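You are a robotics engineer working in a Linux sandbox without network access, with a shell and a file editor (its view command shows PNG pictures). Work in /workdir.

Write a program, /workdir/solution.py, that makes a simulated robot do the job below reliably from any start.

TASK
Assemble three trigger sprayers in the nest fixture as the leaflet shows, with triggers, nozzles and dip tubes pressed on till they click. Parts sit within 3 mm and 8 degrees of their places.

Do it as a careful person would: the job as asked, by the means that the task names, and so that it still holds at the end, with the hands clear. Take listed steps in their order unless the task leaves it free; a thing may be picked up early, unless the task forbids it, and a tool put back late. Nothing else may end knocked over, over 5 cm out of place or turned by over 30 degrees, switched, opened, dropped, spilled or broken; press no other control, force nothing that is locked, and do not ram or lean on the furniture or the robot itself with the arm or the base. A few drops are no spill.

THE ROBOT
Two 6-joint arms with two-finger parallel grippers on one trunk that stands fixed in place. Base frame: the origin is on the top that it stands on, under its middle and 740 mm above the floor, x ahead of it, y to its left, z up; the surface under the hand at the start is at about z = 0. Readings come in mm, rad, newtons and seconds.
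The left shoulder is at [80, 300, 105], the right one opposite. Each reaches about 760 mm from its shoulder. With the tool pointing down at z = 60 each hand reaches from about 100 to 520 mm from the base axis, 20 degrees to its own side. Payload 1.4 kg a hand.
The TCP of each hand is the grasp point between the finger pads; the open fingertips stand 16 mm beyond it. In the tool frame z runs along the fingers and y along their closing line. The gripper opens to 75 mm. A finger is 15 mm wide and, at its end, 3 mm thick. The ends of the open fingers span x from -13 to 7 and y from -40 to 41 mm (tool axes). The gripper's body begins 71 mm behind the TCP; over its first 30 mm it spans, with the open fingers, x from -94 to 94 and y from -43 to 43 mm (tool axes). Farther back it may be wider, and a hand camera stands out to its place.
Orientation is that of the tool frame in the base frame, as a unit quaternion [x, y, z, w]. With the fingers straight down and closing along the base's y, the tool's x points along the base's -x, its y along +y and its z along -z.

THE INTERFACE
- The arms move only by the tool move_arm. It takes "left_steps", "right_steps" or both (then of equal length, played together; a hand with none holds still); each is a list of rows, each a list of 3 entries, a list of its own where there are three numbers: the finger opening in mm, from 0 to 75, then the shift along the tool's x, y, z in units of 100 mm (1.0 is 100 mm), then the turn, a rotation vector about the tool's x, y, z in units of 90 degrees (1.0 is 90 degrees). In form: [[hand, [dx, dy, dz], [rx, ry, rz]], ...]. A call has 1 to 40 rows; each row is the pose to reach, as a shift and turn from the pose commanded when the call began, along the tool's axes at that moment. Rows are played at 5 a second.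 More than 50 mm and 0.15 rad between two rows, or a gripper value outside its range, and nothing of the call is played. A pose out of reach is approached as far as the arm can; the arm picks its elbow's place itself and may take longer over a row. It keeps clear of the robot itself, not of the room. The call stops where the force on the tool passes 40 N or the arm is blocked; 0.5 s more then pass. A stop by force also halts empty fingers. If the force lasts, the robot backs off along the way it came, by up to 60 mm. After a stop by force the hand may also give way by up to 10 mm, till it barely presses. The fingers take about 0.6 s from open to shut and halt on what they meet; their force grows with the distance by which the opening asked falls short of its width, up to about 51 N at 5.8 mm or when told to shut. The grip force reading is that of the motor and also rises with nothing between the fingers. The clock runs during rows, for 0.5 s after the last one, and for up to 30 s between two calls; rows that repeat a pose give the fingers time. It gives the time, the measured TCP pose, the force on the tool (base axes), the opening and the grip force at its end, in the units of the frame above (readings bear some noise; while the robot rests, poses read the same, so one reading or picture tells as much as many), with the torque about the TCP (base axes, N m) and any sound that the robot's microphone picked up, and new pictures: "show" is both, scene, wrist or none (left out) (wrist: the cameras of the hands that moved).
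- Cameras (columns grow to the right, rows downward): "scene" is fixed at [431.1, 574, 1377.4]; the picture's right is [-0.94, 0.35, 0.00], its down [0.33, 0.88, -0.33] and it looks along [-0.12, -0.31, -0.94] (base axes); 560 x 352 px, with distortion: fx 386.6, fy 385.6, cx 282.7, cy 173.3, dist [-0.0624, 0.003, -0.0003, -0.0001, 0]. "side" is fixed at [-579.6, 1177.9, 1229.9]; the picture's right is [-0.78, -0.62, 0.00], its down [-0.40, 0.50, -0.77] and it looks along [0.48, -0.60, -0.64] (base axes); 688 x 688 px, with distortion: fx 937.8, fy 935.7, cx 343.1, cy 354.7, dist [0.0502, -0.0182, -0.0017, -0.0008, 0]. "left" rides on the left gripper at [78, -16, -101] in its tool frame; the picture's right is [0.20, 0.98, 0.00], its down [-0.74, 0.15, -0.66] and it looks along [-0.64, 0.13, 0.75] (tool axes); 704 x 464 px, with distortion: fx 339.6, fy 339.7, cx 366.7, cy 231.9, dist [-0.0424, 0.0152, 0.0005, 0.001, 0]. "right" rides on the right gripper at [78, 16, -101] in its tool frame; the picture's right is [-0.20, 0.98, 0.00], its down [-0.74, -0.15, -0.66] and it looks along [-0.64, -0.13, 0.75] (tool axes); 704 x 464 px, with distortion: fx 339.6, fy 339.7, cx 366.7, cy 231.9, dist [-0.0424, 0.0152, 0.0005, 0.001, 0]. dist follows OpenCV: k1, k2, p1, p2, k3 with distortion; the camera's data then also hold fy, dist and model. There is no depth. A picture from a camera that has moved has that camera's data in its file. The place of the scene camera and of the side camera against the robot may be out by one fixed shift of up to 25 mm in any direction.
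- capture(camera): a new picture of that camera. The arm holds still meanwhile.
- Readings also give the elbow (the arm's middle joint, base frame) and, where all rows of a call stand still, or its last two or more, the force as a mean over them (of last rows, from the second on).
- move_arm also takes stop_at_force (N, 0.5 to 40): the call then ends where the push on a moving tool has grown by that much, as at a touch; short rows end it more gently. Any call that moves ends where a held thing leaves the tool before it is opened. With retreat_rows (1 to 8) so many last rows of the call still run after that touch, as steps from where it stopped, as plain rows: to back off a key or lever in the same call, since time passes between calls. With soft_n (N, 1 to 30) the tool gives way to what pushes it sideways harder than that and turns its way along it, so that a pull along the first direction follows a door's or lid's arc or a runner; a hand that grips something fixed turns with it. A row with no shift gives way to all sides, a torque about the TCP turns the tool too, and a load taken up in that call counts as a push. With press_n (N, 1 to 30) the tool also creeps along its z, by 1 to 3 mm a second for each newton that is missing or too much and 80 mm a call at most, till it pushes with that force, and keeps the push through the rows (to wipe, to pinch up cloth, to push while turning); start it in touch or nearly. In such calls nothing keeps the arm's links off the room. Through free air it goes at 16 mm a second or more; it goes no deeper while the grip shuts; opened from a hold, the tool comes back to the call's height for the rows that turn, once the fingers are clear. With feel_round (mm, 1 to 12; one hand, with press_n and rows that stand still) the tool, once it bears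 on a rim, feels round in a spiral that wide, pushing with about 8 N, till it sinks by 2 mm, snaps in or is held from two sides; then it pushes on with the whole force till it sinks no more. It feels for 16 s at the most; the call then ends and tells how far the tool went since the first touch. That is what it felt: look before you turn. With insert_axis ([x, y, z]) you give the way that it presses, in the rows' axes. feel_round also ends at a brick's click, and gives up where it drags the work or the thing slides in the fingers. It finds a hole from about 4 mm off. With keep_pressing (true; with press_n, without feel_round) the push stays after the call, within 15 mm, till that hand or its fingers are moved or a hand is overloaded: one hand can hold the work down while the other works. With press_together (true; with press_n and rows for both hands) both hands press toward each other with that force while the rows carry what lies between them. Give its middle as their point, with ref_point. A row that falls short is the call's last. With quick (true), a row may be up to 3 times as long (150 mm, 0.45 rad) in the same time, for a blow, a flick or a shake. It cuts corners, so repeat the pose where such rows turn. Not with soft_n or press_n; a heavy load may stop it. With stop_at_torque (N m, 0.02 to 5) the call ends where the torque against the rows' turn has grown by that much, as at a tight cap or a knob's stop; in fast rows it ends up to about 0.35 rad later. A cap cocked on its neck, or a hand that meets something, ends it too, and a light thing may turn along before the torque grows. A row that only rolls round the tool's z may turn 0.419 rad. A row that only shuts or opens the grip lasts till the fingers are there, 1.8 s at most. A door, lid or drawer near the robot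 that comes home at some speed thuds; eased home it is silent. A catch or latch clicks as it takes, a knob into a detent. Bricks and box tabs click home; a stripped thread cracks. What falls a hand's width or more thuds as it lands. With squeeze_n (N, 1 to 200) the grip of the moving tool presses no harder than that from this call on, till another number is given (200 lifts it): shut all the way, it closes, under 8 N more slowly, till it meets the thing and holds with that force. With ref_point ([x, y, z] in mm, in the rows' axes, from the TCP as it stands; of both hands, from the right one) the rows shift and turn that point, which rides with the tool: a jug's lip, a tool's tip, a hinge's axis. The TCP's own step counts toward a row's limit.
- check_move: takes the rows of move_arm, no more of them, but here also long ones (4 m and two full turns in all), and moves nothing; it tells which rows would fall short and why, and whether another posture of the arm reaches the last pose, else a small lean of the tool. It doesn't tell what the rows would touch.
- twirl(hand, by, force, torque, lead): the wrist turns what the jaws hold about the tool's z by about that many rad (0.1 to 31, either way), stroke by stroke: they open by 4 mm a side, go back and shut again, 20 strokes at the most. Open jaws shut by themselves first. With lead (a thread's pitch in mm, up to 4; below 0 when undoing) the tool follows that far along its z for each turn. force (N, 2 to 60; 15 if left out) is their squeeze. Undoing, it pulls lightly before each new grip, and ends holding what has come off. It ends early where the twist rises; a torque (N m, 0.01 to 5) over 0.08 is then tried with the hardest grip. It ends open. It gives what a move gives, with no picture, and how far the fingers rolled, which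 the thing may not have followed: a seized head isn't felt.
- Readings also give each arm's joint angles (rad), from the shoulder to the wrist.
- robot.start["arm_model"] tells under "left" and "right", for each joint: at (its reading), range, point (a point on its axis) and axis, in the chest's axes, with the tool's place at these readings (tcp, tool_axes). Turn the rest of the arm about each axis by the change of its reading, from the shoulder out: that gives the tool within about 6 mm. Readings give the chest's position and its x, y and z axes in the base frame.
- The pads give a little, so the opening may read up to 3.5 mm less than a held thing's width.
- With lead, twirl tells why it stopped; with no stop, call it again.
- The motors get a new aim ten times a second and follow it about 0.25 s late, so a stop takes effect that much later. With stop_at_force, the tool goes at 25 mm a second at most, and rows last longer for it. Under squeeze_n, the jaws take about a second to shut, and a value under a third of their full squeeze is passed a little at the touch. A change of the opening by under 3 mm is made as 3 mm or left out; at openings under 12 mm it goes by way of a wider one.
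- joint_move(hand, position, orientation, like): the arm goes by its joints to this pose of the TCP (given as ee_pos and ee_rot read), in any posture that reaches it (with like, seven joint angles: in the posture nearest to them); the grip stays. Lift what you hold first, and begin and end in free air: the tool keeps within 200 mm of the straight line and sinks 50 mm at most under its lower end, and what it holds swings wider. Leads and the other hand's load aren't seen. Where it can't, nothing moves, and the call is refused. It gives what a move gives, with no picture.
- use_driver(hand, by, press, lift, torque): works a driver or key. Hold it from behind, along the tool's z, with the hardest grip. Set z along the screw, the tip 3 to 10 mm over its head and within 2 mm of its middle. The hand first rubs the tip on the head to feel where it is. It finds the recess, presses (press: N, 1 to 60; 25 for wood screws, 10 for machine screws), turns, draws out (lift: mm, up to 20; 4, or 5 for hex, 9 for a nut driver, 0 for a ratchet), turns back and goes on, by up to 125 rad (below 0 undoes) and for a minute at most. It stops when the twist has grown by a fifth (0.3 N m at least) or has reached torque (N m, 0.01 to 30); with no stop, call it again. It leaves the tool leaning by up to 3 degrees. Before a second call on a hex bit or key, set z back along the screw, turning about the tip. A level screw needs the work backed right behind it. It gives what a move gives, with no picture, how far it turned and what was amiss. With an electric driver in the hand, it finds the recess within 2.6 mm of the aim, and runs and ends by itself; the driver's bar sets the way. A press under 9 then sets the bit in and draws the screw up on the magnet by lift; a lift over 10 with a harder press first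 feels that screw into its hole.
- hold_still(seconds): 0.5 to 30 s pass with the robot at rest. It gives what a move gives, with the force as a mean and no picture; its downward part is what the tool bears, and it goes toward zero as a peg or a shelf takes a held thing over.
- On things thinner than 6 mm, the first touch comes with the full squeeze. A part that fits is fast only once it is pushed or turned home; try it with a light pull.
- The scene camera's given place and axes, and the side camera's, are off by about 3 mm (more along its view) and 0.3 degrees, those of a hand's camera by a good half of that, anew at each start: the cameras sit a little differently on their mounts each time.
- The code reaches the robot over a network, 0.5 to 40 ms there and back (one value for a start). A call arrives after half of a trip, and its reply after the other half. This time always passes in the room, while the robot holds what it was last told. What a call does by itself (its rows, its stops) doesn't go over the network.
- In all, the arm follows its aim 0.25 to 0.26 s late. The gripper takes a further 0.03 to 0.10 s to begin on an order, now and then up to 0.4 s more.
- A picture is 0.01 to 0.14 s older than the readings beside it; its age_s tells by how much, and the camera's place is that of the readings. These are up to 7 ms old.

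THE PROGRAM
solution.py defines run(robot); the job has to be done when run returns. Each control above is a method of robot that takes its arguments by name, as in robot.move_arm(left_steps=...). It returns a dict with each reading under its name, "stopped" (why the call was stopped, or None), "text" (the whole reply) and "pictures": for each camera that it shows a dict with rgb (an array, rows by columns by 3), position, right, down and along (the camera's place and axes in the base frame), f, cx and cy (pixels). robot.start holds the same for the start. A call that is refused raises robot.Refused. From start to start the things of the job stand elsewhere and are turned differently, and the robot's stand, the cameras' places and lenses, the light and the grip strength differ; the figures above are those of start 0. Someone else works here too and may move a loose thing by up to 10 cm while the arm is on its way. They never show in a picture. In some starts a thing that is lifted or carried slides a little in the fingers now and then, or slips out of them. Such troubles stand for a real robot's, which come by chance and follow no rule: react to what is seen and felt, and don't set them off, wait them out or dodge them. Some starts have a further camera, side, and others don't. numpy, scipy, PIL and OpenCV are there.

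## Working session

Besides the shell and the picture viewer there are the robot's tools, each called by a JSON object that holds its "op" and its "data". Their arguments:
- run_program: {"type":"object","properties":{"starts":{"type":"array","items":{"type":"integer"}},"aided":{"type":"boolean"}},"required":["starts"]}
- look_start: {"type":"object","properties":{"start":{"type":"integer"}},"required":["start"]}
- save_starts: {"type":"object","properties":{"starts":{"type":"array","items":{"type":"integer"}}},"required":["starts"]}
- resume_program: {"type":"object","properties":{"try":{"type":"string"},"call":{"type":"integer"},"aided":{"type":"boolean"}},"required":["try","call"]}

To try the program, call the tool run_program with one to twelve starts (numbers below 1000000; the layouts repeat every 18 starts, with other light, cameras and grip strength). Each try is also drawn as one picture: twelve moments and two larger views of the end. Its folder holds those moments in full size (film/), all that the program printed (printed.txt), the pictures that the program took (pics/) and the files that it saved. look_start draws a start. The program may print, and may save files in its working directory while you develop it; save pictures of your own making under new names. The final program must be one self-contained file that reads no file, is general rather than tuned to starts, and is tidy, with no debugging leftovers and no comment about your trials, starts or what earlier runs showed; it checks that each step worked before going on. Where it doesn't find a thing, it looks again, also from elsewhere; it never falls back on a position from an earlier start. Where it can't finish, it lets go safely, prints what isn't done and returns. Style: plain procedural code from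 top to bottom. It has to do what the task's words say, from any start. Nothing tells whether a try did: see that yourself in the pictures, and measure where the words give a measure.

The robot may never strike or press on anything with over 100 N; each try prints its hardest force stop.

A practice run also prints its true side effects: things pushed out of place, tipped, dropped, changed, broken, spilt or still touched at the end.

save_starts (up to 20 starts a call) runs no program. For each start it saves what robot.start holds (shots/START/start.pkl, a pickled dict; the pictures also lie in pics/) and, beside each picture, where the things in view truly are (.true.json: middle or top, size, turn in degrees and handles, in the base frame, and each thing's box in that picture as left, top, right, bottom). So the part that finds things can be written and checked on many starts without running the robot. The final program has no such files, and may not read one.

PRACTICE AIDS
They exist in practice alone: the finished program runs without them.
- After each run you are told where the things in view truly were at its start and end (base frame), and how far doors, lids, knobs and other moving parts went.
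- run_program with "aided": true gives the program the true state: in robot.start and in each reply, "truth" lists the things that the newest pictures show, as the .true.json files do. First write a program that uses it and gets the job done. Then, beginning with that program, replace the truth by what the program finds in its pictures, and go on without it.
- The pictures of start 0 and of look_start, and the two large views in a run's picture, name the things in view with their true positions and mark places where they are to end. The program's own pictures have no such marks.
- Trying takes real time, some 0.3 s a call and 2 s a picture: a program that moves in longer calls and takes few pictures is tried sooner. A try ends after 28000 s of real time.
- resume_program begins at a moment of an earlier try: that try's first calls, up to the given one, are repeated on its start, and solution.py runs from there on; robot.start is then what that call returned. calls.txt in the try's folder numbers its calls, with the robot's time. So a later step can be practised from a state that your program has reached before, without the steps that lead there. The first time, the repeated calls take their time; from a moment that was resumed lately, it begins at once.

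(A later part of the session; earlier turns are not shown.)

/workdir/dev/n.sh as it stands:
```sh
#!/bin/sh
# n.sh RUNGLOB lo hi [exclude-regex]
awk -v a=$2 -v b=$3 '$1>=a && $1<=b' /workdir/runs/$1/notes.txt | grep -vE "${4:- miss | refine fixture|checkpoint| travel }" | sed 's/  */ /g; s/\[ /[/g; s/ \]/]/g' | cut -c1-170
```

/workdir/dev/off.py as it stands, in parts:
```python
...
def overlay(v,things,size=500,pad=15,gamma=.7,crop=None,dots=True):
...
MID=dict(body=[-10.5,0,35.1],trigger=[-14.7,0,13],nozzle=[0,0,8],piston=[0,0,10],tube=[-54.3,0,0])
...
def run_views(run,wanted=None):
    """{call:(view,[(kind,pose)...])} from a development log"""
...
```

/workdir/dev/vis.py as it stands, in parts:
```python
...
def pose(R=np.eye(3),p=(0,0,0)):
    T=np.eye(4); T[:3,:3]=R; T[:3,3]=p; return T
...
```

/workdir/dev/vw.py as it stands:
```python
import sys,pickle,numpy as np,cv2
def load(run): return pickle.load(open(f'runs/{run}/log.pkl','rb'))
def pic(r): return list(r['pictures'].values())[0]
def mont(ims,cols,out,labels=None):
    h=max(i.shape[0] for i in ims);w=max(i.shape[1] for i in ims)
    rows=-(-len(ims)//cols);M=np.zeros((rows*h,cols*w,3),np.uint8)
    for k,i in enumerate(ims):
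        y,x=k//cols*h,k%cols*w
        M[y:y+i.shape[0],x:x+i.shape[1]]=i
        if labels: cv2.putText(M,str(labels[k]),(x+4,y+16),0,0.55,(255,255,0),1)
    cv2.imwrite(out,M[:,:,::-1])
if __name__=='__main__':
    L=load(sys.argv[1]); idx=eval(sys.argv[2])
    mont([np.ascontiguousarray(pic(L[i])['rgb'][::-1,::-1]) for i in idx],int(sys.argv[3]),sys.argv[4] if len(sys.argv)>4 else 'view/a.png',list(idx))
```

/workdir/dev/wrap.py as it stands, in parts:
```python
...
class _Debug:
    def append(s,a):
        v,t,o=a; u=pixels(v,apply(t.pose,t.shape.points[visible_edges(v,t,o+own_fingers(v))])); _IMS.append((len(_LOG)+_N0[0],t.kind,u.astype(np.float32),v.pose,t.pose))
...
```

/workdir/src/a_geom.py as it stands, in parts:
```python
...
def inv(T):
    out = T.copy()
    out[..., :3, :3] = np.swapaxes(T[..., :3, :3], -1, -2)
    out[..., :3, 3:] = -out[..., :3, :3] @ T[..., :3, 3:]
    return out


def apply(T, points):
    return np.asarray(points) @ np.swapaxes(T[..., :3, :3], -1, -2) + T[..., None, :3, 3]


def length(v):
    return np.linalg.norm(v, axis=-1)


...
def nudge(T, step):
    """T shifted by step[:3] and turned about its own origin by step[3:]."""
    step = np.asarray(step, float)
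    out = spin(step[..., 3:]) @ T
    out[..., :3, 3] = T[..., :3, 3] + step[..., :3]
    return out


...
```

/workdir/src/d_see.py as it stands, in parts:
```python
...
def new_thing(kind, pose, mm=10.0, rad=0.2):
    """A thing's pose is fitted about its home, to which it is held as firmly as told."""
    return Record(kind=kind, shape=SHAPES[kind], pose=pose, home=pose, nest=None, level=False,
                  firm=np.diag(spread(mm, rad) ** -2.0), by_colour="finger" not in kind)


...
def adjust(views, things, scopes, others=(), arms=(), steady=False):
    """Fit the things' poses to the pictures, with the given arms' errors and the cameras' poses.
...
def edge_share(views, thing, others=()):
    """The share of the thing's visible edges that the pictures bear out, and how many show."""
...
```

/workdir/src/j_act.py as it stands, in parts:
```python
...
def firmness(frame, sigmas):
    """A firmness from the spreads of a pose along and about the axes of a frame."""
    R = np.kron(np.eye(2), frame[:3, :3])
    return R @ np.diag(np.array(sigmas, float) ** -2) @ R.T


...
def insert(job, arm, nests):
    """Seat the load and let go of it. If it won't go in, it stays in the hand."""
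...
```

```bash
cd /workdir && ls runs | tail -8; dev/n.sh 017_start20 20 240 | cut -c1-150
```

```text
012_start140
012_start143
013_start21
015_start21
016_start21
017_start20
017_start21
017_start22
43 candidate body [228. 284. 22.] 3 0.76
43 candidate body [171. 515. 22.] 3 0.73
43 candidate body [306. 611. 22.] 3 0.70
43 racked 0 0 63.19 0.77
43 racked 0 0 62.85 0.83
43 racked 0 0 62.83 0.76
43 candidate trigger [312. -115. 16.] 3 0.00
43 candidate trigger [276. -157. 16.] 3 0.00
43 candidate trigger [96. -133. 8.] 3 0.88
43 candidate trigger [528. -172. 8.] 3 0.81
43 candidate trigger [258. -214. 8.] 3 0.00
43 candidate trigger [492. 131. 8.] 3 0.49
43 candidate trigger [495. 92. 8.] 3 0.69
43 candidate nozzle [312. -115. 16.] 3 0.80
43 candidate nozzle [276. -157. 16.] 3 0.74
43 candidate nozzle [258. -214. 8.] 3 0.74
43 candidate piston [180. 149. 9.] 3 0.78
43 candidate piston [495. 35. 9.] 3 0.77
43 candidate piston [465. -106. 9.] 3 0.80
43 stock ['stand', 'leaflet', 'parts tray', 'fixture', 'rack', 'body tray'] [0, 0, 0, 0, 0]
43 PLAN body [172.8 515. 0.] left 0.06 False
46 refine rack 0.73 314.10 [0.8 -0. 0.4 -0. -0.1 0.]
46 refine body 0.72 379.09 [0.3 -0.1 -0. -0. -0.4 -0.3]
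46 belief 0.67
49 refine body 0.63 414.61 [0.9 0.8 0.5 -0.2 0. -0.]
51 grip body [0.1 0.3 -0.8 0.1 0.2 -0.2] 27.20 27 [0.5 0.9 4.]
53 STOP stopped in row 6 (left hand): the held thing left the tool; the commanded pose is now the measured one ['stopped in row 6 (left hand): the hel
54 FORGET body [303.4 440.2 0.]
56 candidate body [240. 527. 22.] 1 0.58
56 PLAN body [226.9 291.1 0.1] left 1.77 False
58 refine rack 0.67 375.92 [0.6 -0.7 0.3 0.1 0. -0.1]
58 refine body 0.73 368.42 [0.1 0.5 0. 0.1 -0.1 -0.5]
58 belief 0.69
61 refine body 0.64 443.86 [-1.2 -0.9 0.4 -0. -0.1 0.4]
63 grip body [-1.8 0.3 0.4 -0.3 0. -0.2] 27.20 27 [-1.1 0.6 0.2]
66 refine body 0.65 427.60 [-0.5 0.2 -0.1 0.6 -0.3 0.4]
66 held body 0.65 [0.6 0.2 0. -0.6 -0.3 -0.3]
68 refine body 0.63 427.65 [-0.1 0. -0. 0. 0.1 -0.]
68 held body 0.63 [0.6 0.3 0.1 -0.6 -0.2 -0.3]
69 in 19.50 [-0.5 0.3 20.] [-0.9 0.3 0.7]
70 in 16.30 [0.9 -0.2 16.2] [-0.5 -0.5 0.]
71 in 13.10 [0.1 -0.5 13.1] [1.7 0.3 -0.1]
72 in 9.90 [-0.7 -0.3 8.5] [0.1 -0.5 -1.]
73 in 6.70 [-0.8 -0.3 7.5] [-0.7 0.1 0.8]
74 in 3.50 [-0.2 -0.3 4.1] [1.2 -0.1 1.9]
75 in 0.30 [-0. -0.3 -0.1] [-1.3 1.2 2.2]
75 FED body (0, 0) 0.29 [-1.3 1.2 2.2]
79 refine body 0.70 419.48 [0.5 -0.9 -0.2 -0.7 -0.7 -0.5]
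79 body [0.4 -1.1 -0.3 -0.5 -0.4 -0.6]
79 PLAN body [300.6 602.4 0.2] left 14.07 True
81 refine body 0.71 313.00 [1.3 -0.3 0. -0.1 -0.1 -0.3]
81 belief 0.63
84 refine body 0.73 349.00 [-0.2 0.2 -0.1 -0.2 -0.2 0.5]
87 grip body [-0.5 -0.4 0. 0. -0. -0.1] 27.00 27 [1.6 2.1 1.8]
91 refine body 0.72 316.25 [-0.1 0.4 -0. 0.4 0.1 0.2]
91 held body 0.72 [-0.1 -0.4 0. 0.4 -0.1 -0.2]
92 in 7.00 [0. -0. 7.3] [-1.1 0.2 0.4]
93 in 4.67 [0.1 -0.7 5.2] [-0.1 -1.4 0.9]
94 in 2.33 [0.1 -0.4 2.7] [-0.4 0.4 0.1]
95 in 0.00 [0.3 0. 0.2] [-0.2 0. 2.]
97 PLAN body [90.1 110.1 0.] left 1.14 False
99 refine body 0.68 376.68 [-0.1 0.6 0. -0.2 -0. -0.3]
99 belief 0.63
102 refine body 0.64 417.78 [-0.1 -0.5 0.1 0.2 0.2 0.2]
104 grip body [0. 0.4 -0.3 0.1 0. -0.1] 27.20 27 [-0.3 -1.4 0.6]
107 refine body 0.65 407.50 [-0.2 -0.1 0. -0.2 0.4 -0.]
107 held body 0.65 [0.2 -0.1 -0.1 0.2 0.4 -0.]
109 refine body 0.62 407.47 [-0. -0. -0. -0. 0. 0.]
109 held body 0.62 [0.2 -0.1 -0. 0.3 0.4 -0.1]
110 in 19.50 [-0.1 0.9 19.4] [-0.4 0.7 0.5]
111 in 16.30 [-0.4 0.5 16.4] [-0.4 0.6 0.1]
112 in 13.10 [-0.4 0.5 12.9] [0. 0.8 0.3]
113 in 9.90 [0.7 0.3 10.2] [0.5 0.1 0.7]
114 in 6.70 [-0.2 0.6 7.3] [-0.2 -0.2 1.8]
115 in 3.50 [0.1 0.3 4.7] [0.2 1.2 -0.1]
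116 in 0.30 [0.3 0.2 0.2] [0.5 1. 0.1]
116 FED body (0, 0) 0.22 [0.5 1. 0.1]
120 refine body 0.64 430.56 [0. -1. -0.3 -0.6 -0.5 -0.8]
120 body [0.3 -0.8 -0.1 -0.5 -0.4 -0.7]
120 PLAN body [262.8 562.7 14.4] left 27.25 True
122 refine rack 0.77 143.11 [0.3 -0.2 0.1 -0.1 -0.1 -0.1]
122 refine body 0.73 342.42 [-0.7 0.4 -0. -0. -0.1 0.]
122 belief 0.64
125 refine body 0.64 373.98 [0.5 0.2 -0.2 -0.3 -0.1 -0.6]
127 grip body [-0.8 -0.3 -0.8 -0. -0.2 -0.3] 62.50 63 [-0.6 -0.6 0.4]
130 refine body 0.77 389.09 [-0.3 0.2 -0.1 -0.4 -0.1 0.1]
130 held body 0.77 [-0.2 0.3 -0.1 0.1 0.4 -0.]
131 in 7.00 [0.2 0. 5.1] [-0.6 0.2 0.]
132 in 4.67 [-0.6 0.4 2.7] [-0.9 -0.1 0.2]
133 in 2.33 [1. 0.3 1.8] [1.3 0.6 -0.1]
134 in 0.00 [-0.1 -0.1 -0.6] [-0.5 0.2 1.7]
136 PLAN body [290.1 129.9 0.] left 0.36 False
138 refine body 0.69 390.36 [-3.3 7. 0. -0.2 -0.1 -1.8]
138 belief 0.64
138 PLAN body [286.8 136.9 0.] left 0.32 False
140 refine body 0.67 380.51 [-0.2 0.5 0. -0.1 -0. -0.1]
140 belief 0.63
143 refine body 0.64 413.65 [0.7 -0.4 -0.3 0.1 0.2 0.2]
145 grip body [0.3 -0.3 -1.4 -0. 0. 0.] 27.20 27 [-0.2 -0.5 2.5]
148 refine body 0.62 412.30 [-0.1 -0. -0.3 -0. 0.6 0.4]
148 held body 0.62 [0.1 -0. 0.3 -0.1 0.6 -0.4]
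150 refine body 0.64 412.26 [0. 0. -0. 0. 0. -0.]
150 held body 0.64 [0.1 -0. 0.3 -0.1 0.6 -0.4]
151 in 19.50 [-0.7 -0.8 20.] [-1. 0.9 -0.3]
152 in 16.30 [-0.2 -0.1 15.5] [2.8 -1.6 1.1]
153 in 13.10 [0.8 -0.4 12.6] [-1.2 1.6 -0.8]
154 in 9.90 [0.7 -0.3 9.7] [0.9 -0.6 1.9]
155 in 6.70 [-0.3 0.3 5.8] [3.1 -1.8 0.2]
156 in 3.50 [0.4 0.4 2.7] [-1. -0.1 0.5]
157 in 0.30 [0.6 0.4 0.3] [2.1 -0.8 0.6]
157 FED body (0, 0) 0.36 [2.1 -0.8 0.6]
161 refine body 0.65 435.75 [-0.2 -1.3 -0.4 -0.6 -0.6 -0.8]
161 body [0.3 -0.9 -0.1 -0.5 -0.5 -0.7]
161 PLAN piston [495.6 34.7 0.2] left 2.17 False
163 refine piston 0.80 57.55 [-0.2 0.2 0. -0. 0.1 -2.2]
163 belief 0.77
166 refine piston 0.85 69.31 [-1.1 -0.8 -0.4 0.1 0. 0.1]
170 grip piston [0.9 -0.1 0.5 -0.1 0.1 -0.] 8.20 9.60 [-2.2 1.5 -0.3]
173 refine piston 0.29 47.21 [-1.6 -0. 7.4 0.5 2.3 -0.]
173 held piston 0.29 [0. 0. 0. 0. 0. 0.]
173 refine body 0.67 313.84 [0.1 -0.2 0. -0.2 0.1 -0.2]
173 body [0.5 -1.2 -0.2 -0.7 -0.3 -0.8]
175 refine piston 0.28 49.83 [0. -0.7 -0.2 1. 11.6 -0.1]
175 held piston 0.28 [0. 0. 0. 0. 0. 0.]
175 refine body 0.66 306.38 [-0.1 0.1 0. 0.1 0.1 0.]
175 body [0.4 -1.2 -0.2 -0.5 -0.2 -0.8]
176 in 16.70 [-0.1 0.9 16.4] [-0.1 -0.6 0.9]
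177 in 13.86 [-0.1 0. 13.3] [1.2 0.2 0.6]
178 in 11.02 [-0.2 0.1 10.9] [1.6 0. 4.5]
179 FED piston (0, 0) 11.36 [-1.9 -0.2 7.7]
179 RETRY
182 refine piston 0.30 56.46 [-1.5 -0.5 7.3 -0. 2.5 0.]
182 held piston 0.30 [0. 0. 0. 0. 0. 0.]
182 refine body 0.68 319.33 [0.4 -0.2 0.1 -0.2 0. 0.]
182 body [0.7 -1.3 -0.1 -0.7 -0.2 -0.8]
184 refine piston 0.28 48.97 [2.4 -0.4 0.3 1.3 0.4 0.]
184 held piston 0.28 [0. 0. 0. 0. 0. 0.]
184 refine body 0.68 296.33 [-0. 0.1 -0.1 0.2 0.1 0.1]
184 body [0.7 -1.2 -0.2 -0.6 -0.1 -0.7]
185 in 16.70 [-0.2 0.9 14.3] [1.8 0.7 0.4]
186 in 13.86 [-0.1 -0.6 13.4] [1.7 0.5 0.1]
187 in 11.02 [-0.3 -0.3 12.] [-0.1 -0.5 6.1]
188 FED piston (0, 0) 12.33 [-1.3 -0.1 10.8]
188 RETRY
191 refine piston 0.30 46.84 [0.1 -0.4 0.2 0.8 10.9 -0.2]
191 held piston 0.30 [0. 0. 0. 0. 0. 0.]
191 refine body 0.67 313.90 [0.5 0.1 0.1 0.1 -0.1 0.]
191 body [1.2 -1.1 -0.1 -0.5 -0.2 -0.6]
193 refine piston 0.34 48.15 [-1.4 0.1 7.5 0.8 1.9 -0.]
193 held piston 0.34 [0. 0. 0. 0. 0. 0.]
193 refine body 0.66 297.50 [-0. -0.2 -0. -0.3 0.1 -0.1]
193 body [1.2 -1.3 -0.2 -0.7 -0. -0.7]
194 in 16.70 [0.3 -0.1 16.6] [3.5 -0.6 0.9]
195 in 13.86 [0.2 0.4 13.1] [0.8 -0.7 1.]
196 in 11.02 [-0.1 0.5 12.5] [-0.5 -0.6 6.1]
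197 FED piston (1.4, 0) 13.60 [-3.4 0. 13.]
197 RETRY
200 refine piston 0.34 50.43 [-1.4 -0.1 7.4 0.4 2.4 -0.]
200 held piston 0.34 [0. 0. 0. 0. 0. 0.]
200 refine body 0.67 325.06 [0.1 0.1 -0. 0. -0.1 0.1]
200 body [1.2 -1.2 -0.2 -0.7 -0.2 -0.6]
202 refine piston 0.29 53.46 [-1.9 -0. 7. 0.9 4.5 -0.1]
202 held piston 0.29 [0. 0. 0. 0. 0. 0.]
202 refine body 0.63 308.98 [0.1 0. -0.1 -0. 0. -0.1]
202 body [1.3 -1.2 -0.3 -0.7 -0.2 -0.7]
203 in 16.70 [-1.1 0.5 15.5] [-2. 0.7 0.3]
204 in 13.86 [-0. 0.4 14.6] [1. -0.2 0.5]
205 FED piston (-1.4, 0) 14.85 [0.2 0.1 9.2]
205 RETRY
208 refine piston 0.28 47.17 [-1.4 -0. 7.4 0.3 2.4 0.]
208 held piston 0.28 [0. 0. 0. 0. 0. 0.]
208 refine body 0.68 321.48 [-0. -0. -0. 0. 0. 0.]
208 body [1.3 -1.2 -0.3 -0.7 -0.1 -0.7]
210 refine piston 0.21 50.20 [-3.6 0.3 -1.9 0.1 -1.4 0.]
210 held piston 0.21 [0. 0. 0. 0. 0. 0.]
210 refine body 0.65 310.93 [-0. -0. -0. -0. 0. 0.]
210 body [1.3 -1.3 -0.3 -0.8 -0.1 -0.6]
211 in 16.70 [0.5 -0. 16.5] [-0.4 0.2 2.1]
212 in 13.86 [0.4 0.2 14.5] [0.9 0. 6.6]
213 FED piston (0, 1.3) 15.27 [-1.4 -0.1 11.9]
213 RETRY
216 refine piston 0.29 47.10 [-1.5 0.1 7.3 0.8 2.9 -0.1]
216 held piston 0.29 [0. 0. 0. 0. 0. 0.]
216 refine body 0.67 321.75 [0. 0.1 0.1 0.1 -0. 0.]
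216 body [1.3 -1.2 -0.3 -0.6 -0.1 -0.6]
218 refine piston 0.30 50.48 [-1.6 0.2 7.5 1.3 2.6 -0.1]
218 held piston 0.30 [0. 0. 0. 0. 0. 0.]
218 refine body 0.64 308.27 [0. -0.1 -0.1 -0.1 0.1 -0.]
218 body [1.3 -1.2 -0.4 -0.7 -0.1 -0.6]
219 in 16.70 [-0.2 0.4 16.3] [-1.4 0.5 2.2]
220 FED piston (0, -1.3) 17.31 [-0.1 1.1 10.3]
220 RETRY
223 refine piston 0.31 51.60 [-1.8 0.1 7.3 1. 3.6 -0.1]
223 held piston 0.31 [0. 0. 0. 0. 0. 0.]
223 refine body 0.69 327.91 [-0.1 0.1 0. 0.1 0. 0.2]
223 body [1.2 -1.1 -0.3 -0.6 -0. -0.5]
225 refine piston 0.23 53.57 [2.3 -0.1 0.3 0.1 -0.9 -0.]
225 held piston 0.23 [0. 0. 0. 0. 0. 0.]
225 refine body 0.67 321.42 [0.1 0.1 0. 0. -0.1 -0.]
225 body [1.3 -1.1 -0.3 -0.6 -0.1 -0.5]
226 in 16.70 [1.4 0.9 17.] [2. -0.1 2.6]
227 FED piston (2.7, 0) 17.05 [-0.5 -0.5 8.6]
227 RETRY
230 refine piston 0.32 50.44 [-1.4 -0.1 7.4 0.5 2.5 -0.]
230 held piston 0.32 [0. 0. 0. 0. 0. 0.]
230 refine body 0.72 321.66 [-0.1 0.1 0. 0.1 0. 0.1]
230 body [1.2 -1. -0.3 -0.5 -0.1 -0.5]
232 refine piston 0.33 56.01 [-1.5 -0.2 7.2 0.9 3.2 -0.1]
232 held piston 0.33 [0. 0. 0. 0. 0. 0.]
232 refine body 0.64 305.56 [0.1 -0. 0. 0. -0.1 -0.1]
232 body [1.3 -1.1 -0.3 -0.5 -0.1 -0.6]
233 in 16.70 [-0.6 0.9 17.6] [-2.9 -0.5 2.9]
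234 FED piston (-2.7, 0) 18.37 [1.2 -0.4 8.3]
234 RETRY
235 PUT ASIDE
237 refine piston 0.28 54.99 [-1.4 0.3 7.4 1.7 0.6 -0.]
237 held piston 0.28 [0. 0. 0. 0. 0. 0.]
238 in 7.00 [0. -0. 6.4] [0. -0.2 0.7]
239 in 4.67 [0.8 -0.4 5.1] [1.4 -1. 0.9]
240 in 2.33 [-0.3 0.4 2.4] [1.5 0. 0.2]
```

```bash
cd /workdir && ls runs/017_start20; ls runs/017_start20/film | head -20
```

```text
calls.txt
film
film.png
log.pkl
notes.txt
pics
printed.txt
solution.py
00_0s.png
01_38s.png
02_60s.png
03_122s.png
04_179s.png
05_255s.png
06_317s.png
07_437s.png
08_602s.png
09_789s.png
10_875s.png
11_1005s.png
```

```bash
cd /workdir && python3 dev/ov.py '017_start20' "166,-173,173,-175,-184,-232" 3 420 tip
```

```text
(no output)
```

View /workdir/view/a.png

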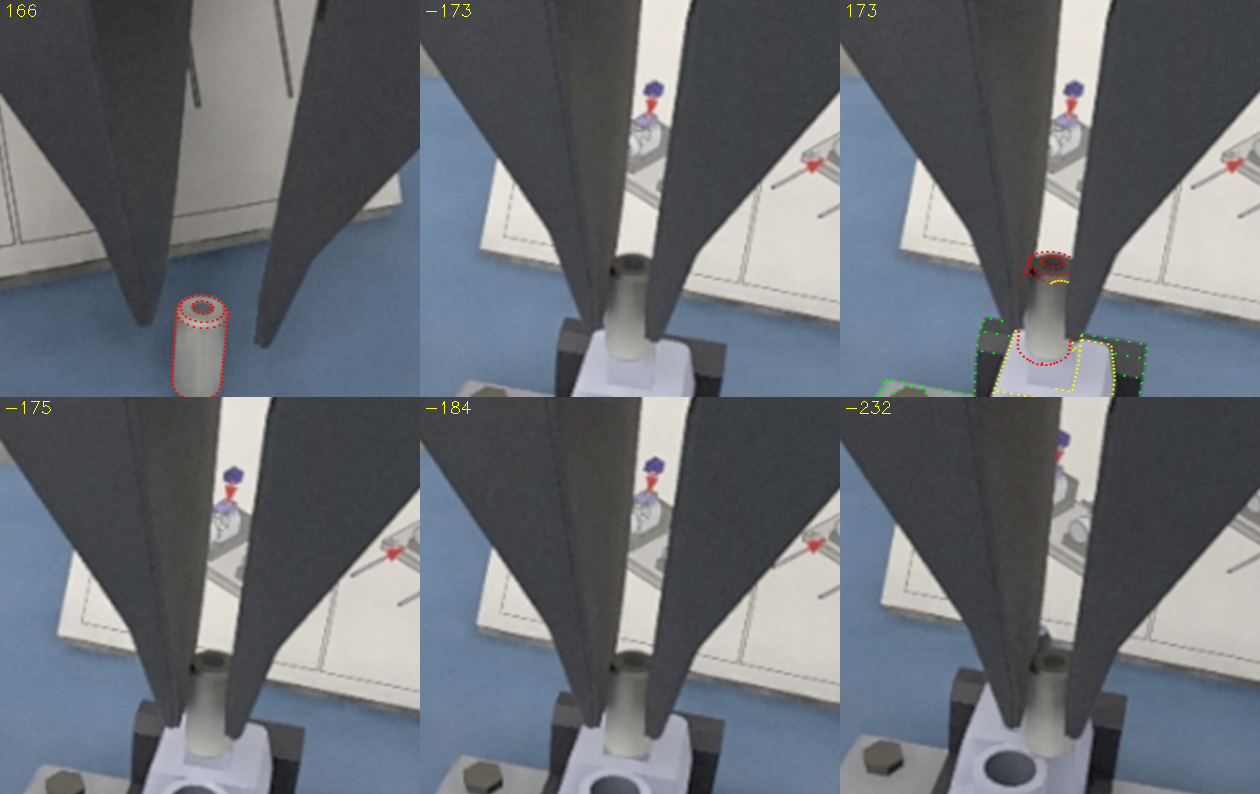

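```bash
cd /workdir && cat > dev/t7.py <<'EOF'
from off import *
V,F=run_views('017_start20',[166,173,175,184,232,237])
ims=[]
for c in (173,232,237):
    v,U=V[c]; tool=v.pose@inv(v.arm.mount)
    P=[p for k,p in U if k=='piston'][0]
    res=[]
    for dx in (-3,0,3):
      for dz in (-8,-5,-2,1):
        for a in (-.2,0,.2):
            T=nudge(P,np.r_[0,0,dz,0,0,0]+np.kron(np.eye(2),tool[:3,:3])@np.array([dx,0,0,0,a,0]))
            t=new_thing('piston',T); t.firm=firmness(tool,(1,.3,1,.02,.06,.02)); t.by_colour=False
            r=Record(**{**vars(v),'firm':v.firm*1e4})
            adjust([r],[t],(3.5,2.5,2),[],steady=True); res.append((edge_share([v],t)[0],t))
    res.sort(key=lambda r:-r[0])
    for s,t in res[:4]: H=inv(tool)@t.pose; print(c,round(s,2),apply(H,[(0,0,17.5)])[0],np.degrees(np.arctan2(H[0,2],-H[2,2])))
    ims.append(overlay(v,[res[0][1]],400,crop=[res[0][1]])); ims.append(overlay(v,[res[0][1]],400,crop=[res[0][1]],dots=False))
mont(ims,6,'view/a.png')
EOF
cd dev && OMP_NUM_THREADS=1 python3 -c "import os;os.chdir('/workdir');import sys;sys.path.insert(0,'dev');exec(open('dev/t7.py').read())"
```

```text
173 0.45 [-0.64 -0.79  7.26] -12.005484675413877
173 0.42 [-5.09 -0.   11.39] -30.574833482388044
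173 0.39 [-3.85 -0.46  8.98] -24.47444668696796
173 0.38 [-3.7  -0.45  9.36] -30.938525377479245
232 0.38 [-3.72 -0.4   8.83] -25.584069066470565
232 0.36 [-1.59 -1.1   5.45] -23.113910137739747
232 0.33 [-5.58  0.14 12.69] -34.427000085261525
232 0.33 [-3.67 -1.01  6.26] -32.60652917004268
237 0.48 [-0.98 -0.84  7.12] -13.865671934592838
237 0.48 [-0.73 -1.07  6.04] -16.14344432380854
237 0.48 [-3.17 -0.81  8.11] -24.732165880799407
237 0.45 [-5.01 -0.19 10.97] -28.251563780384195
```

View /workdir/view/a.png

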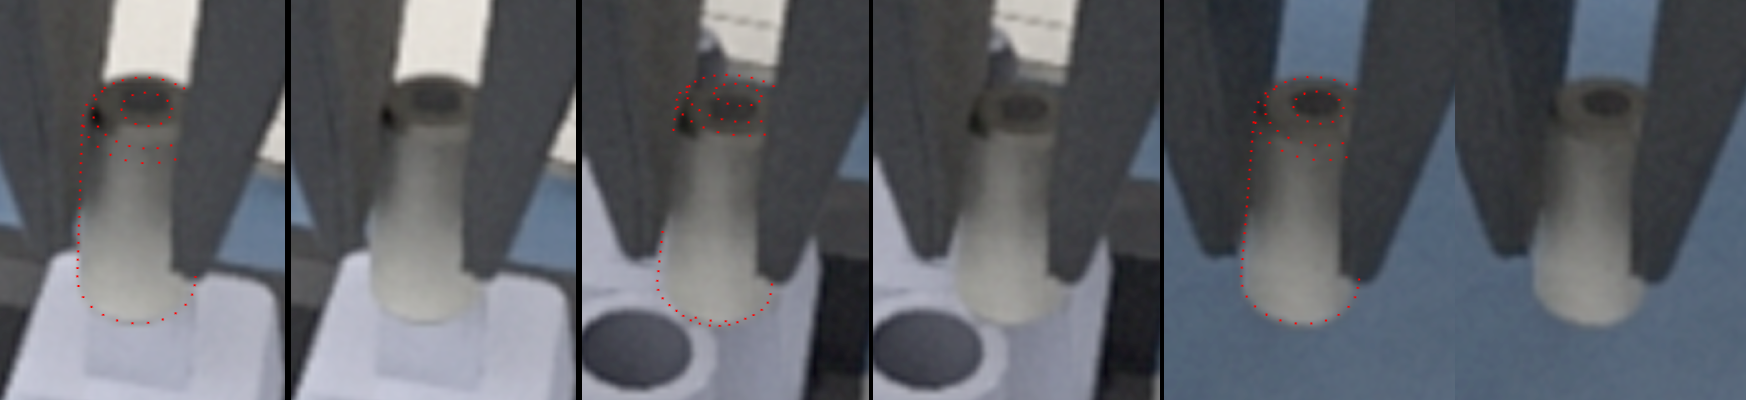

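```bash
cd /workdir && cat > dev/tr.py <<'EOF'
"""dev/tr.py RUN lo hi [kind]: truth vs fitted at each picture; also true middle in tool frame"""
import sys; sys.path.insert(0,'/workdir/dev')
from off import *
import zlib
run=glob.glob('/workdir/runs/'+sys.argv[1])[0]; lo,hi=int(sys.argv[2]),int(sys.argv[3]); kinds=sys.argv[4] if len(sys.argv)>4 else 'body piston trigger nozzle tube'
n0,L,CK,IMS=pickle.load(open(run+'/log.pkl','rb'))
c=pickle.loads(zlib.decompress(CK[min(CK)])); arms={a['name']:Record(**a) for a in c['arms']}
for call,kind,u,vp,tp in IMS:
    if lo<=call<=hi and kind in kinds.split():
        r=L[call-1-n0][2]; arm=arms[list(r['pictures'])[0]]; tool=vp@inv(arm.mount)
        T=[t for t in r.get('truth') or [] if t['name'].split()[-1]==kind]
        if not T: print(call,kind,'no truth'); continue
        m=apply(tp,[MID[kind]])[0]; t=min(T,key=lambda t:length(np.array(t['centre'])-m))
        print(call,kind,'true',t['centre'],'tilt',t.get('tilt'),'yaw',t.get('yaw'),'| fit-true',(m-t['centre']).round(1),'tilt %.1f yaw %.1f'%(np.degrees(np.arccos(tp[2,2])),np.degrees(np.arctan2(tp[1,0],tp[0,0]))-90),'| in tool',apply(inv(tool),[t['centre']])[0].round(1),'lean %.0f'%np.degrees(np.arccos(-tool[2,2])))
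EOF
python3 dev/tr.py 017_start20 160 240 piston; python3 - <<'EOF'
import pickle
n0,L,CK,IMS=pickle.load(open('/workdir/runs/017_start20/log.pkl','rb'))
print(L[172][2]['truth'][:3])
for i in range(165,172): print(i+1,L[i][1].get('left_steps')[-1],L[i][2]['left_ee_pos'],L[i][2]['left_width'],L[i][2]['left_finger_force'])
EOF
```

```text
163 piston true [495.0, 35.0, 10.0] tilt 0 yaw -114.0 | fit-true [ 0.4 -0.2  0.2] tilt 0.0 yaw 50.2 | in tool [19.8 -4.7 95. ] lean 21
166 piston true [495.0, 35.0, 10.0] tilt 0 yaw -114.0 | fit-true [-0.7 -1.  -0.3] tilt 0.1 yaw 50.3 | in tool [ 3.6  2.2 24.7] lean 19
173 piston true [421.0, 285.0, 90.0] tilt 2 yaw -76.0 | fit-true [-4.8 -0.8  2.7] tilt 2.0 yaw 88.8 | in tool [-1.5  0.7 17.5] lean 20
175 piston true [421.0, 284.0, 86.0] tilt 2 yaw -76.0 | fit-true [-1.6 -1.2 -5.5] tilt 11.3 yaw 89.0 | in tool [-1.8  0.3 17. ] lean 20
182 piston true [422.0, 285.0, 92.0] tilt 2 yaw -76.0 | fit-true [-5.  -1.6  2.6] tilt 2.5 yaw 89.1 | in tool [-1.8  1.1 17.5] lean 20
184 piston true [422.0, 284.0, 83.0] tilt 2 yaw -76.0 | fit-true [-1.7 -1.3 -3.9] tilt 0.8 yaw 89.1 | in tool [-1.9  0.7 17.9] lean 20
191 piston true [422.0, 284.0, 90.0] tilt 2 yaw -75.0 | fit-true [-2.2 -0.9 -4.3] tilt 11.3 yaw 89.1 | in tool [-2.   0.4 17.9] lean 20
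193 piston true [422.0, 284.0, 83.0] tilt 1 yaw -75.0 | fit-true [-4.6 -0.7  3.1] tilt 2.5 yaw 89.2 | in tool [-1.4  0.7 17.7] lean 20
200 piston true [423.0, 282.0, 89.0] tilt 2 yaw -76.0 | fit-true [-5.  -0.5  2.9] tilt 3.1 yaw 89.0 | in tool [-1.8  0.3 17.6] lean 20
202 piston true [422.0, 282.0, 81.0] tilt 2 yaw -76.0 | fit-true [-4.8 -0.3  2.4] tilt 5.2 yaw 88.9 | in tool [-1.6  0.1 17.5] lean 19
208 piston true [423.0, 283.0, 87.0] tilt 1 yaw -76.0 | fit-true [-5.3 -1.8  3. ] tilt 3.5 yaw 88.9 | in tool [-2.   1.7 17.9] lean 19
210 piston true [423.0, 282.0, 81.0] tilt 1 yaw -76.0 | fit-true [-7.9 -0.6 -6.6] tilt 1.3 yaw 88.8 | in tool [-1.9  0.8 17.5] lean 19
216 piston true [422.0, 282.0, 88.0] tilt 1 yaw -76.0 | fit-true [-4.8 -1.4  2.2] tilt 3.9 yaw 88.6 | in tool [-1.9  1.4 17. ] lean 19
218 piston true [423.0, 281.0, 80.0] tilt 1 yaw -76.0 | fit-true [-5.6 -0.8  2.2] tilt 3.6 yaw 88.6 | in tool [-2.5  0.7 17.1] lean 19
223 piston true [422.0, 281.0, 85.0] tilt 1 yaw -76.0 | fit-true [-4.8 -0.9  3.6] tilt 5.2 yaw 88.5 | in tool [-1.2  0.9 18.2] lean 19
225 piston true [423.0, 280.0, 78.0] tilt 1 yaw -76.0 | fit-true [-1.3 -1.1 -3.7] tilt 1.2 yaw 88.7 | in tool [-1.1  1.  17.8] lean 19
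230 piston true [422.0, 279.0, 85.0] tilt 1 yaw -76.0 | fit-true [-4.3 -1.4  2.6] tilt 4.0 yaw 88.6 | in tool [-1.2  1.2 17.1] lean 19
232 piston true [424.0, 279.0, 77.0] tilt 1 yaw -76.0 | fit-true [-5.3 -1.9  2.7] tilt 4.9 yaw 88.5 | in tool [-2.1  1.5 17.7] lean 18
237 piston true [261.0, 195.0, 36.0] tilt 2 yaw -98.0 | fit-true [-4.4  0.4  3.2] tilt 2.7 yaw 66.7 | in tool [-0.7  0.8 17.5] lean 19
[{'name': 'sprayer body', 'centre': [421.0, 115.0, 51.0], 'size': [31.0, 63.0, 70.0], 'yaw': -90.0, 'tilt': 0, 'foot_top_z': [16.0, 86.0]}, {'name': 'pump piston', 'centre': [465.0, -107.0, 10.0], 'size': [10.0, 10.0, 20.0], 'yaw': 174.0, 'tilt': 0, 'foot_top_z': [0.0, 20.0]}, {'name': 'sprayer body', 'centre': [421.0, 284.0, 51.0], 'size': [31.0, 63.0, 70.0], 'yaw': -90.0, 'tilt': 0, 'foot_top_z': [16.0, 86.0]}]
166 [19.6, [0.0, 5.684341886080802e-16, -4.263256414560601e-16], [0.0, 0.0, 0.0]] [488.4, 29.1, 40.2] 19.0 0.0
167 [19.6, [0.0140879985417115, -0.01871725312378544, 0.033737344133039644], [-0.0023150195005407887, -0.002402309894573398, -0.004453139371620845]] [487.4, 28.4, 33.6] 19.0 0.0
168 [19.6, [0.006286479967435525, -0.0007523039603535153, -0.008647419511815855], [0.0004372988789416799, 0.003702326389242602, 0.0006671291875099223]] [489.6, 27.0, 36.8] 19.0 0.1
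169 [19.6, [0.024766885103700814, 0.0009779967226160125, 0.01223635754356451], [0.0003176992702129502, 0.004399538056895378, 0.0016070563890026055]] [486.0, 28.9, 32.4] 19.0 0.1
170 [0.0, [-5.684341886080802e-16, 0.0, -5.684341886080802e-16], [-9.697261931111175e-25, -2.3655098409373052e-24, -4.5288451727899795e-24]] [487.8, 27.3, 35.7] 8.2 50.2
171 [0.0, [-0.12226526503722028, -0.0022606427459942323, -0.2701463740113958], [0.0019706829836997645, 0.000908757337864784, 0.0005699572782468349]] [489.9, 27.0, 66.3] 8.2 50.1
172 [0.0, [1.7902832034235532, 1.527485017279859, -1.3467206982332454], [-0.17240854799264338, -0.025206592983615474, -0.4050457728769838]] [414.8, 285.0, 111.0] 8.2 49.8
```

```bash
cd /workdir && python3 dev/tr.py 017_start20 160 240 body | cut -c1-130; dev/n.sh 017_start20 170 235 "refine (body|piston)| body | in |held|RETRY"
```

```text
161 body true [421.0, 115.0, 51.0] tilt 0 yaw -90.0 | fit-true [-0.1 -0.7 -0.1] tilt 0.7 yaw -90.7 | in tool [13.6  0.2 26.9] lean
173 body true [421.0, 284.0, 51.0] tilt 0 yaw -90.0 | fit-true [ 0.   0.  -0.2] tilt 0.8 yaw -90.7 | in tool [12.3 -0.5 54.5] lean
175 body true [421.0, 284.0, 51.0] tilt 0 yaw -90.0 | fit-true [ 0.   0.  -0.1] tilt 0.6 yaw -90.7 | in tool [10.9  0.7 50.4] lean
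182 body true [422.0, 284.0, 51.0] tilt 0 yaw -90.0 | fit-true [-0.6 -0.  -0. ] tilt 0.8 yaw -90.7 | in tool [12.3 -0.1 56.5] lean
184 body true [422.0, 284.0, 51.0] tilt 0 yaw -90.0 | fit-true [-0.6 -0.1 -0.1] tilt 0.6 yaw -90.7 | in tool [ 9.1  1.2 48.7] lean
191 body true [422.0, 284.0, 51.0] tilt 0 yaw -90.0 | fit-true [-0.1 -0.  -0. ] tilt 0.5 yaw -90.6 | in tool [11.3  0.6 55.1] lean
193 body true [422.0, 284.0, 51.0] tilt 0 yaw -90.0 | fit-true [-0.1 -0.  -0.1] tilt 0.7 yaw -90.7 | in tool [ 9.7  0.5 48.4] lean
200 body true [422.0, 284.0, 51.0] tilt 0 yaw -90.0 | fit-true [-0.1  0.  -0.1] tilt 0.7 yaw -90.6 | in tool [11.7  3.  53.5] lean
202 body true [422.0, 284.0, 51.0] tilt 0 yaw -90.0 | fit-true [ 0.   0.1 -0.2] tilt 0.8 yaw -90.7 | in tool [ 8.6  2.4 45.9] lean
208 body true [422.0, 284.0, 51.0] tilt 0 yaw -90.0 | fit-true [-0.   0.  -0.2] tilt 0.8 yaw -90.6 | in tool [10.9  2.5 51.9] lean
210 body true [422.0, 284.0, 51.0] tilt 0 yaw -90.0 | fit-true [ 0.   0.  -0.2] tilt 0.8 yaw -90.6 | in tool [ 9.1  3.1 45.9] lean
216 body true [422.0, 284.0, 51.0] tilt 0 yaw -90.0 | fit-true [ 0.   0.  -0.2] tilt 0.6 yaw -90.6 | in tool [10.3  3.4 52.7] lean
218 body true [422.0, 284.0, 51.0] tilt 0 yaw -90.0 | fit-true [ 0.1  0.  -0.3] tilt 0.7 yaw -90.6 | in tool [ 8.4  3.5 44.7] lean
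223 body true [422.0, 284.0, 51.0] tilt 0 yaw -90.0 | fit-true [ 0.   0.  -0.2] tilt 0.6 yaw -90.5 | in tool [ 9.6  4.5 50.5] lean
225 body true [422.0, 284.0, 51.0] tilt 0 yaw -90.0 | fit-true [ 0.   0.1 -0.2] tilt 0.6 yaw -90.5 | in tool [ 8.7  5.  43.4] lean
230 body true [422.0, 284.0, 51.0] tilt 0 yaw -90.0 | fit-true [-0.1  0.1 -0.2] tilt 0.5 yaw -90.4 | in tool [ 9.6  6.2 49.7] lean
232 body true [422.0, 284.0, 51.0] tilt 0 yaw -90.0 | fit-true [ 0.   0.1 -0.2] tilt 0.5 yaw -90.6 | in tool [ 8.4  6.1 42. ] lean
170 grip piston [0.9 -0.1 0.5 -0.1 0.1 -0.] 8.20 9.60 [-2.2 1.5 -0.3]
171 miss 33 [1.6 -0.3 1.8] [-1.2 1.2 -8.1 1.5 -0.4 -0.6] [-3. 1.7 -0.4]
171 travel left 610 3
172 miss 303 [0.1 -0.1 -2.5] [0.5 6.2 1.8 -2.1 -2.2 -10.3] [2.6 1. 0.3]
173 refine fixture 0.80 547.60 [-0.2 -0.6 -0.4 -0.1 0.1 -0.]
174 miss 9 [0.4 -0.4 0.4] [1.2 1.6 -3.3 1.7 -0.6 -3.6] [-0.7 0.9 1.]
175 refine fixture 0.81 559.60 [-0.5 -0.2 -0.6 -0.1 0.1 -0.1]
176 miss 10 [-0.1 0. -0.3] [1.6 1.9 -1.3 2. 2.9 -2.3] [-0.1 -0.6 0.9]
177 miss 7 [-0.1 -0.4 -0.5] [2.2 -0.1 1.9 -2. 1.9 -2.5] [1.2 0.2 0.6]
178 miss 5 [-0.2 0.9 -0.1] [-1.6 -1.4 1.9 -1.3 0.9 -3.7] [1.6 0. 4.5]
179 miss 4 [0.1 0.7 2.] [-1.1 -0.9 -6.9 7.8 1.1 -2.6] [-1.9 -0.2 7.7]
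179 FED piston (0, 0) 11.36 [-1.9 -0.2 7.7]
180 miss 23 [0. 0.4 -0.] [0.3 -1.4 2. -2.3 2.3 -3.5] [1. -1. -2.]
180 travel left 2 1
181 miss 4 [1.3 0.3 0.2] [0. 4.9 -6.5 1.7 1.5 -1.7] [-2.7 0.4 -1.2]
182 refine fixture 0.80 541.60 [-0.1 -0.8 -0.4 -0.1 0.1 -0.1]
183 miss 11 [0.6 0.6 -0.5] [-4.7 3.8 -2.5 0.5 -7.1 -1.8] [0.3 -0.4 1.3]
184 refine fixture 0.80 566.61 [-0.2 -0.4 -0.6 -0.1 0.1 -0.]
185 miss 8 [-0.3 0.9 -2.4] [-2.2 3.3 5.1 -4.5 -0.1 -3.8] [1.8 0.7 0.4]
186 miss 4 [-0.1 -0.6 -0.8] [1.6 2.8 -0.6 0.8 -0.2 0.1] [1.7 0.5 0.1]
187 miss 6 [-0.2 -0.3 1.1] [0.8 -0.5 -4. 5.5 -0.8 -2.] [-0.1 -0.5 6.1]
188 miss 5 [0.1 0.3 2.8] [-0.7 -8.8 0.6 -0.5 0.2 -1.2] [-1.3 -0.1 10.8]
188 FED piston (0, 0) 12.33 [-1.3 -0.1 10.8]
189 miss 22 [0.3 0.8 -0.6] [-3.2 1.5 0.6 -2. -2.1 -1.2] [-0.8 0.3 -1.3]
189 travel left 2 1
190 miss 4 [0.3 1.5 0.1] [-4.2 0.1 -0.4 -0.6 0.1 -0.7] [0.9 -0.6 1.]
191 refine fixture 0.81 555.60 [-0.2 -0.5 -0.4 -0.1 0.1 -0.1]
192 miss 11 [0.7 1.1 0.6] [-4.2 4.9 -8.6 6.7 -2.7 -2.5] [-0.2 0.8 1.3]
193 refine fixture 0.80 567.60 [-0.4 -0.7 -0.6 -0.1 0.1 -0.1]
194 miss 9 [0.3 -0.1 -0.1] [1.7 1.8 -1.8 0.6 3.2 0.7] [3.5 -0.6 0.9]
195 miss 5 [0.2 0.5 -0.8] [-0.4 1.3 1.7 -2.7 1.8 -0.3] [0.8 -0.7 1.]
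196 miss 3 [-0. 0.6 1.6] [-2.5 -3.9 -1.3 1.8 -1.7 0.3] [-0.5 -0.6 6.1]
197 miss 8 [-0. 0.4 3.6] [-2.2 -4.7 -8.7 10.3 -2.5 0.1] [-3.4 0. 13.]
197 FED piston (1.4, 0) 13.60 [-3.4 0. 13.]
198 miss 24 [-0.3 0.4 -0.1] [-2.2 -1.2 1.7 -0.4 -2.2 0.3] [-1.2 0.2 -1.1]
198 travel left 5 1
199 miss 4 [0.8 1. -0.4] [-3.8 2.9 -1.8 -1.1 -1.7 0.8] [-2.6 -0.3 -0.9]
200 refine fixture 0.80 553.59 [0.1 -0.1 -0.4 0. 0.1 -0.1]
201 miss 11 [0.1 0.8 -0.6] [-3.7 1.8 0.3 -0.8 -2.8 0.7] [1.5 0. 0.7]
202 refine fixture 0.79 579.60 [-0.3 -0.3 -0.2 0. 0.1 -0.1]
203 miss 7 [-1.1 1.3 -1.2] [-4.8 2. 1.3 3.2 -2.4 0.4] [-2. 0.7 0.3]
204 miss 6 [0. 0.5 0.7] [-1.9 1.1 -4.4 5. -0.9 0.9] [1. -0.2 0.5]
205 miss 5 [0.8 0.9 2.4] [-2.7 0. -9.2 7.2 -0.2 1.1] [0.2 0.1 9.2]
205 FED piston (-1.4, 0) 14.85 [0.2 0.1 9.2]
206 miss 19 [0.6 0.7 0.1] [-2.4 3.9 -5.2 3.4 -0.7 0.9] [1. 0.2 -0.6]
206 travel left 7 1
207 miss 5 [0.4 -0. -1.2] [-0.8 6.6 -3.8 2.4 -1.5 1.] [2. 0.1 0.5]
208 refine fixture 0.79 564.59 [-0.3 -1. -0.4 -0. 0.1 -0.1]
209 miss 8 [0.8 0.9 -0.1] [-2.7 1.9 -1.7 -1.4 -0.6 -1.1] [1.1 0.3 0.6]
210 refine fixture 0.80 579.60 [-0.1 -0.5 -0.5 -0. 0.1 -0.1]
211 miss 7 [0.5 0.5 -0.2] [-1.5 1.6 -0.9 -1. -0.1 -0.2] [-0.4 0.2 2.1]
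212 miss 5 [0.5 0.4 0.9] [-0. -1. -1.9 0.1 2.7 0.3] [0.9 0. 6.6]
213 miss 4 [0.4 -0.3 2.7] [1.9 -3.6 -6. 5.3 2.1 -0.] [-1.4 -0.1 11.9]
213 FED piston (0, 1.3) 15.27 [-1.4 -0.1 11.9]
214 miss 20 [1.1 0.9 1.1] [-2.7 1.3 -5.3 1.5 0. 0.8] [-1.4 0.3 -2.1]
214 travel left 3 1
215 miss 7 [-0.5 0.9 -0.] [-1.3 -0. -0.4 2.9 1.9 -2.4] [-0.2 1.3 0.]
216 refine fixture 0.79 567.59 [-0. -0.9 -0.7 -0. 0.1 -0.1]
217 miss 10 [-0. 1.4 -0.2] [-4.5 -0.7 1.7 -1.5 -2.4 -3.7] [0.7 -0.3 1.3]
218 refine fixture 0.79 591.60 [-0.4 -0.9 -0.7 -0. 0.1 -0.1]
219 miss 7 [-0.2 0.4 -0.4] [-1.2 -1.5 3.3 -2.9 -0.5 -1.2] [-1.4 0.5 2.2]
220 miss 5 [0.4 1.1 1.8] [-3.5 -0.6 -6.4 6. -1.2 -1.4] [-0.1 1.1 10.3]
220 FED piston (0, -1.3) 17.31 [-0.1 1.1 10.3]
221 miss 17 [1.3 0.3 -0.4] [-1.2 2.6 -1. -4.1 -0.6 -1.1] [-0.7 -0.9 -0.8]
221 travel left 3 1
222 miss 5 [-0.2 1.8 -0.4] [-5. 3.7 -3.8 5.3 -1.4 -4.3] [-1. 0. -1.3]
223 refine fixture 0.80 582.59 [-0. -0.2 -0.1 -0.1 0.1 -0.]
224 miss 13 [0.9 0.8 -0.4] [-2.6 3.5 -2.3 -0.9 -1.1 -1.7] [1. 1.1 1.1]
225 refine fixture 0.80 589.58 [-0.3 -0.6 -0.5 0. 0.1 -0.1]
226 miss 8 [1.4 1. 0.3] [-3.3 1.2 -1.9 -3.7 -1.8 -2.8] [2. -0.1 2.6]
227 miss 5 [1.2 0.8 2.] [-2.5 -6.5 1.8 -6.4 -1.3 -3.5] [-0.5 -0.5 8.6]
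227 FED piston (2.7, 0) 17.05 [-0.5 -0.5 8.6]
228 miss 13 [1. 0.6 -0.8] [-1.8 1.4 2.1 -6.3 -0. -1.] [-2.5 0.4 -1.2]
228 travel left 8 1
229 miss 4 [-0.1 0.2 -0.7] [-0.3 -0.1 2.8 -2.5 0.3 0.3] [-2.1 0.5 -0.7]
230 refine fixture 0.79 583.57 [0.1 -0.8 -0.4 -0.1 0.1 -0.1]
231 miss 10 [1.4 0.6 -0.6] [-1.8 7.6 -7. 1.9 -0.7 -2.5] [0. 0.2 1.4]
232 refine fixture 0.79 599.57 [-0.5 -0.9 -0.3 -0.1 0.1 -0.1]
233 miss 6 [-0.5 1.3 0.8] [-3.2 3.3 -8.4 11.6 1. -0.5] [-2.9 -0.5 2.9]
234 miss 7 [-0.8 1.2 3.2] [-2.9 -6.8 -4.7 9.3 1.1 0.3] [1.2 -0.4 8.3]
234 FED piston (-2.7, 0) 18.37 [1.2 -0.4 8.3]
235 miss 14 [0.2 1.4 -0.3] [-3.6 2.3 -1.7 1.3 1. 1.] [-2.4 0.2 -0.4]
235 PUT ASIDE
235 travel left 510 1
```

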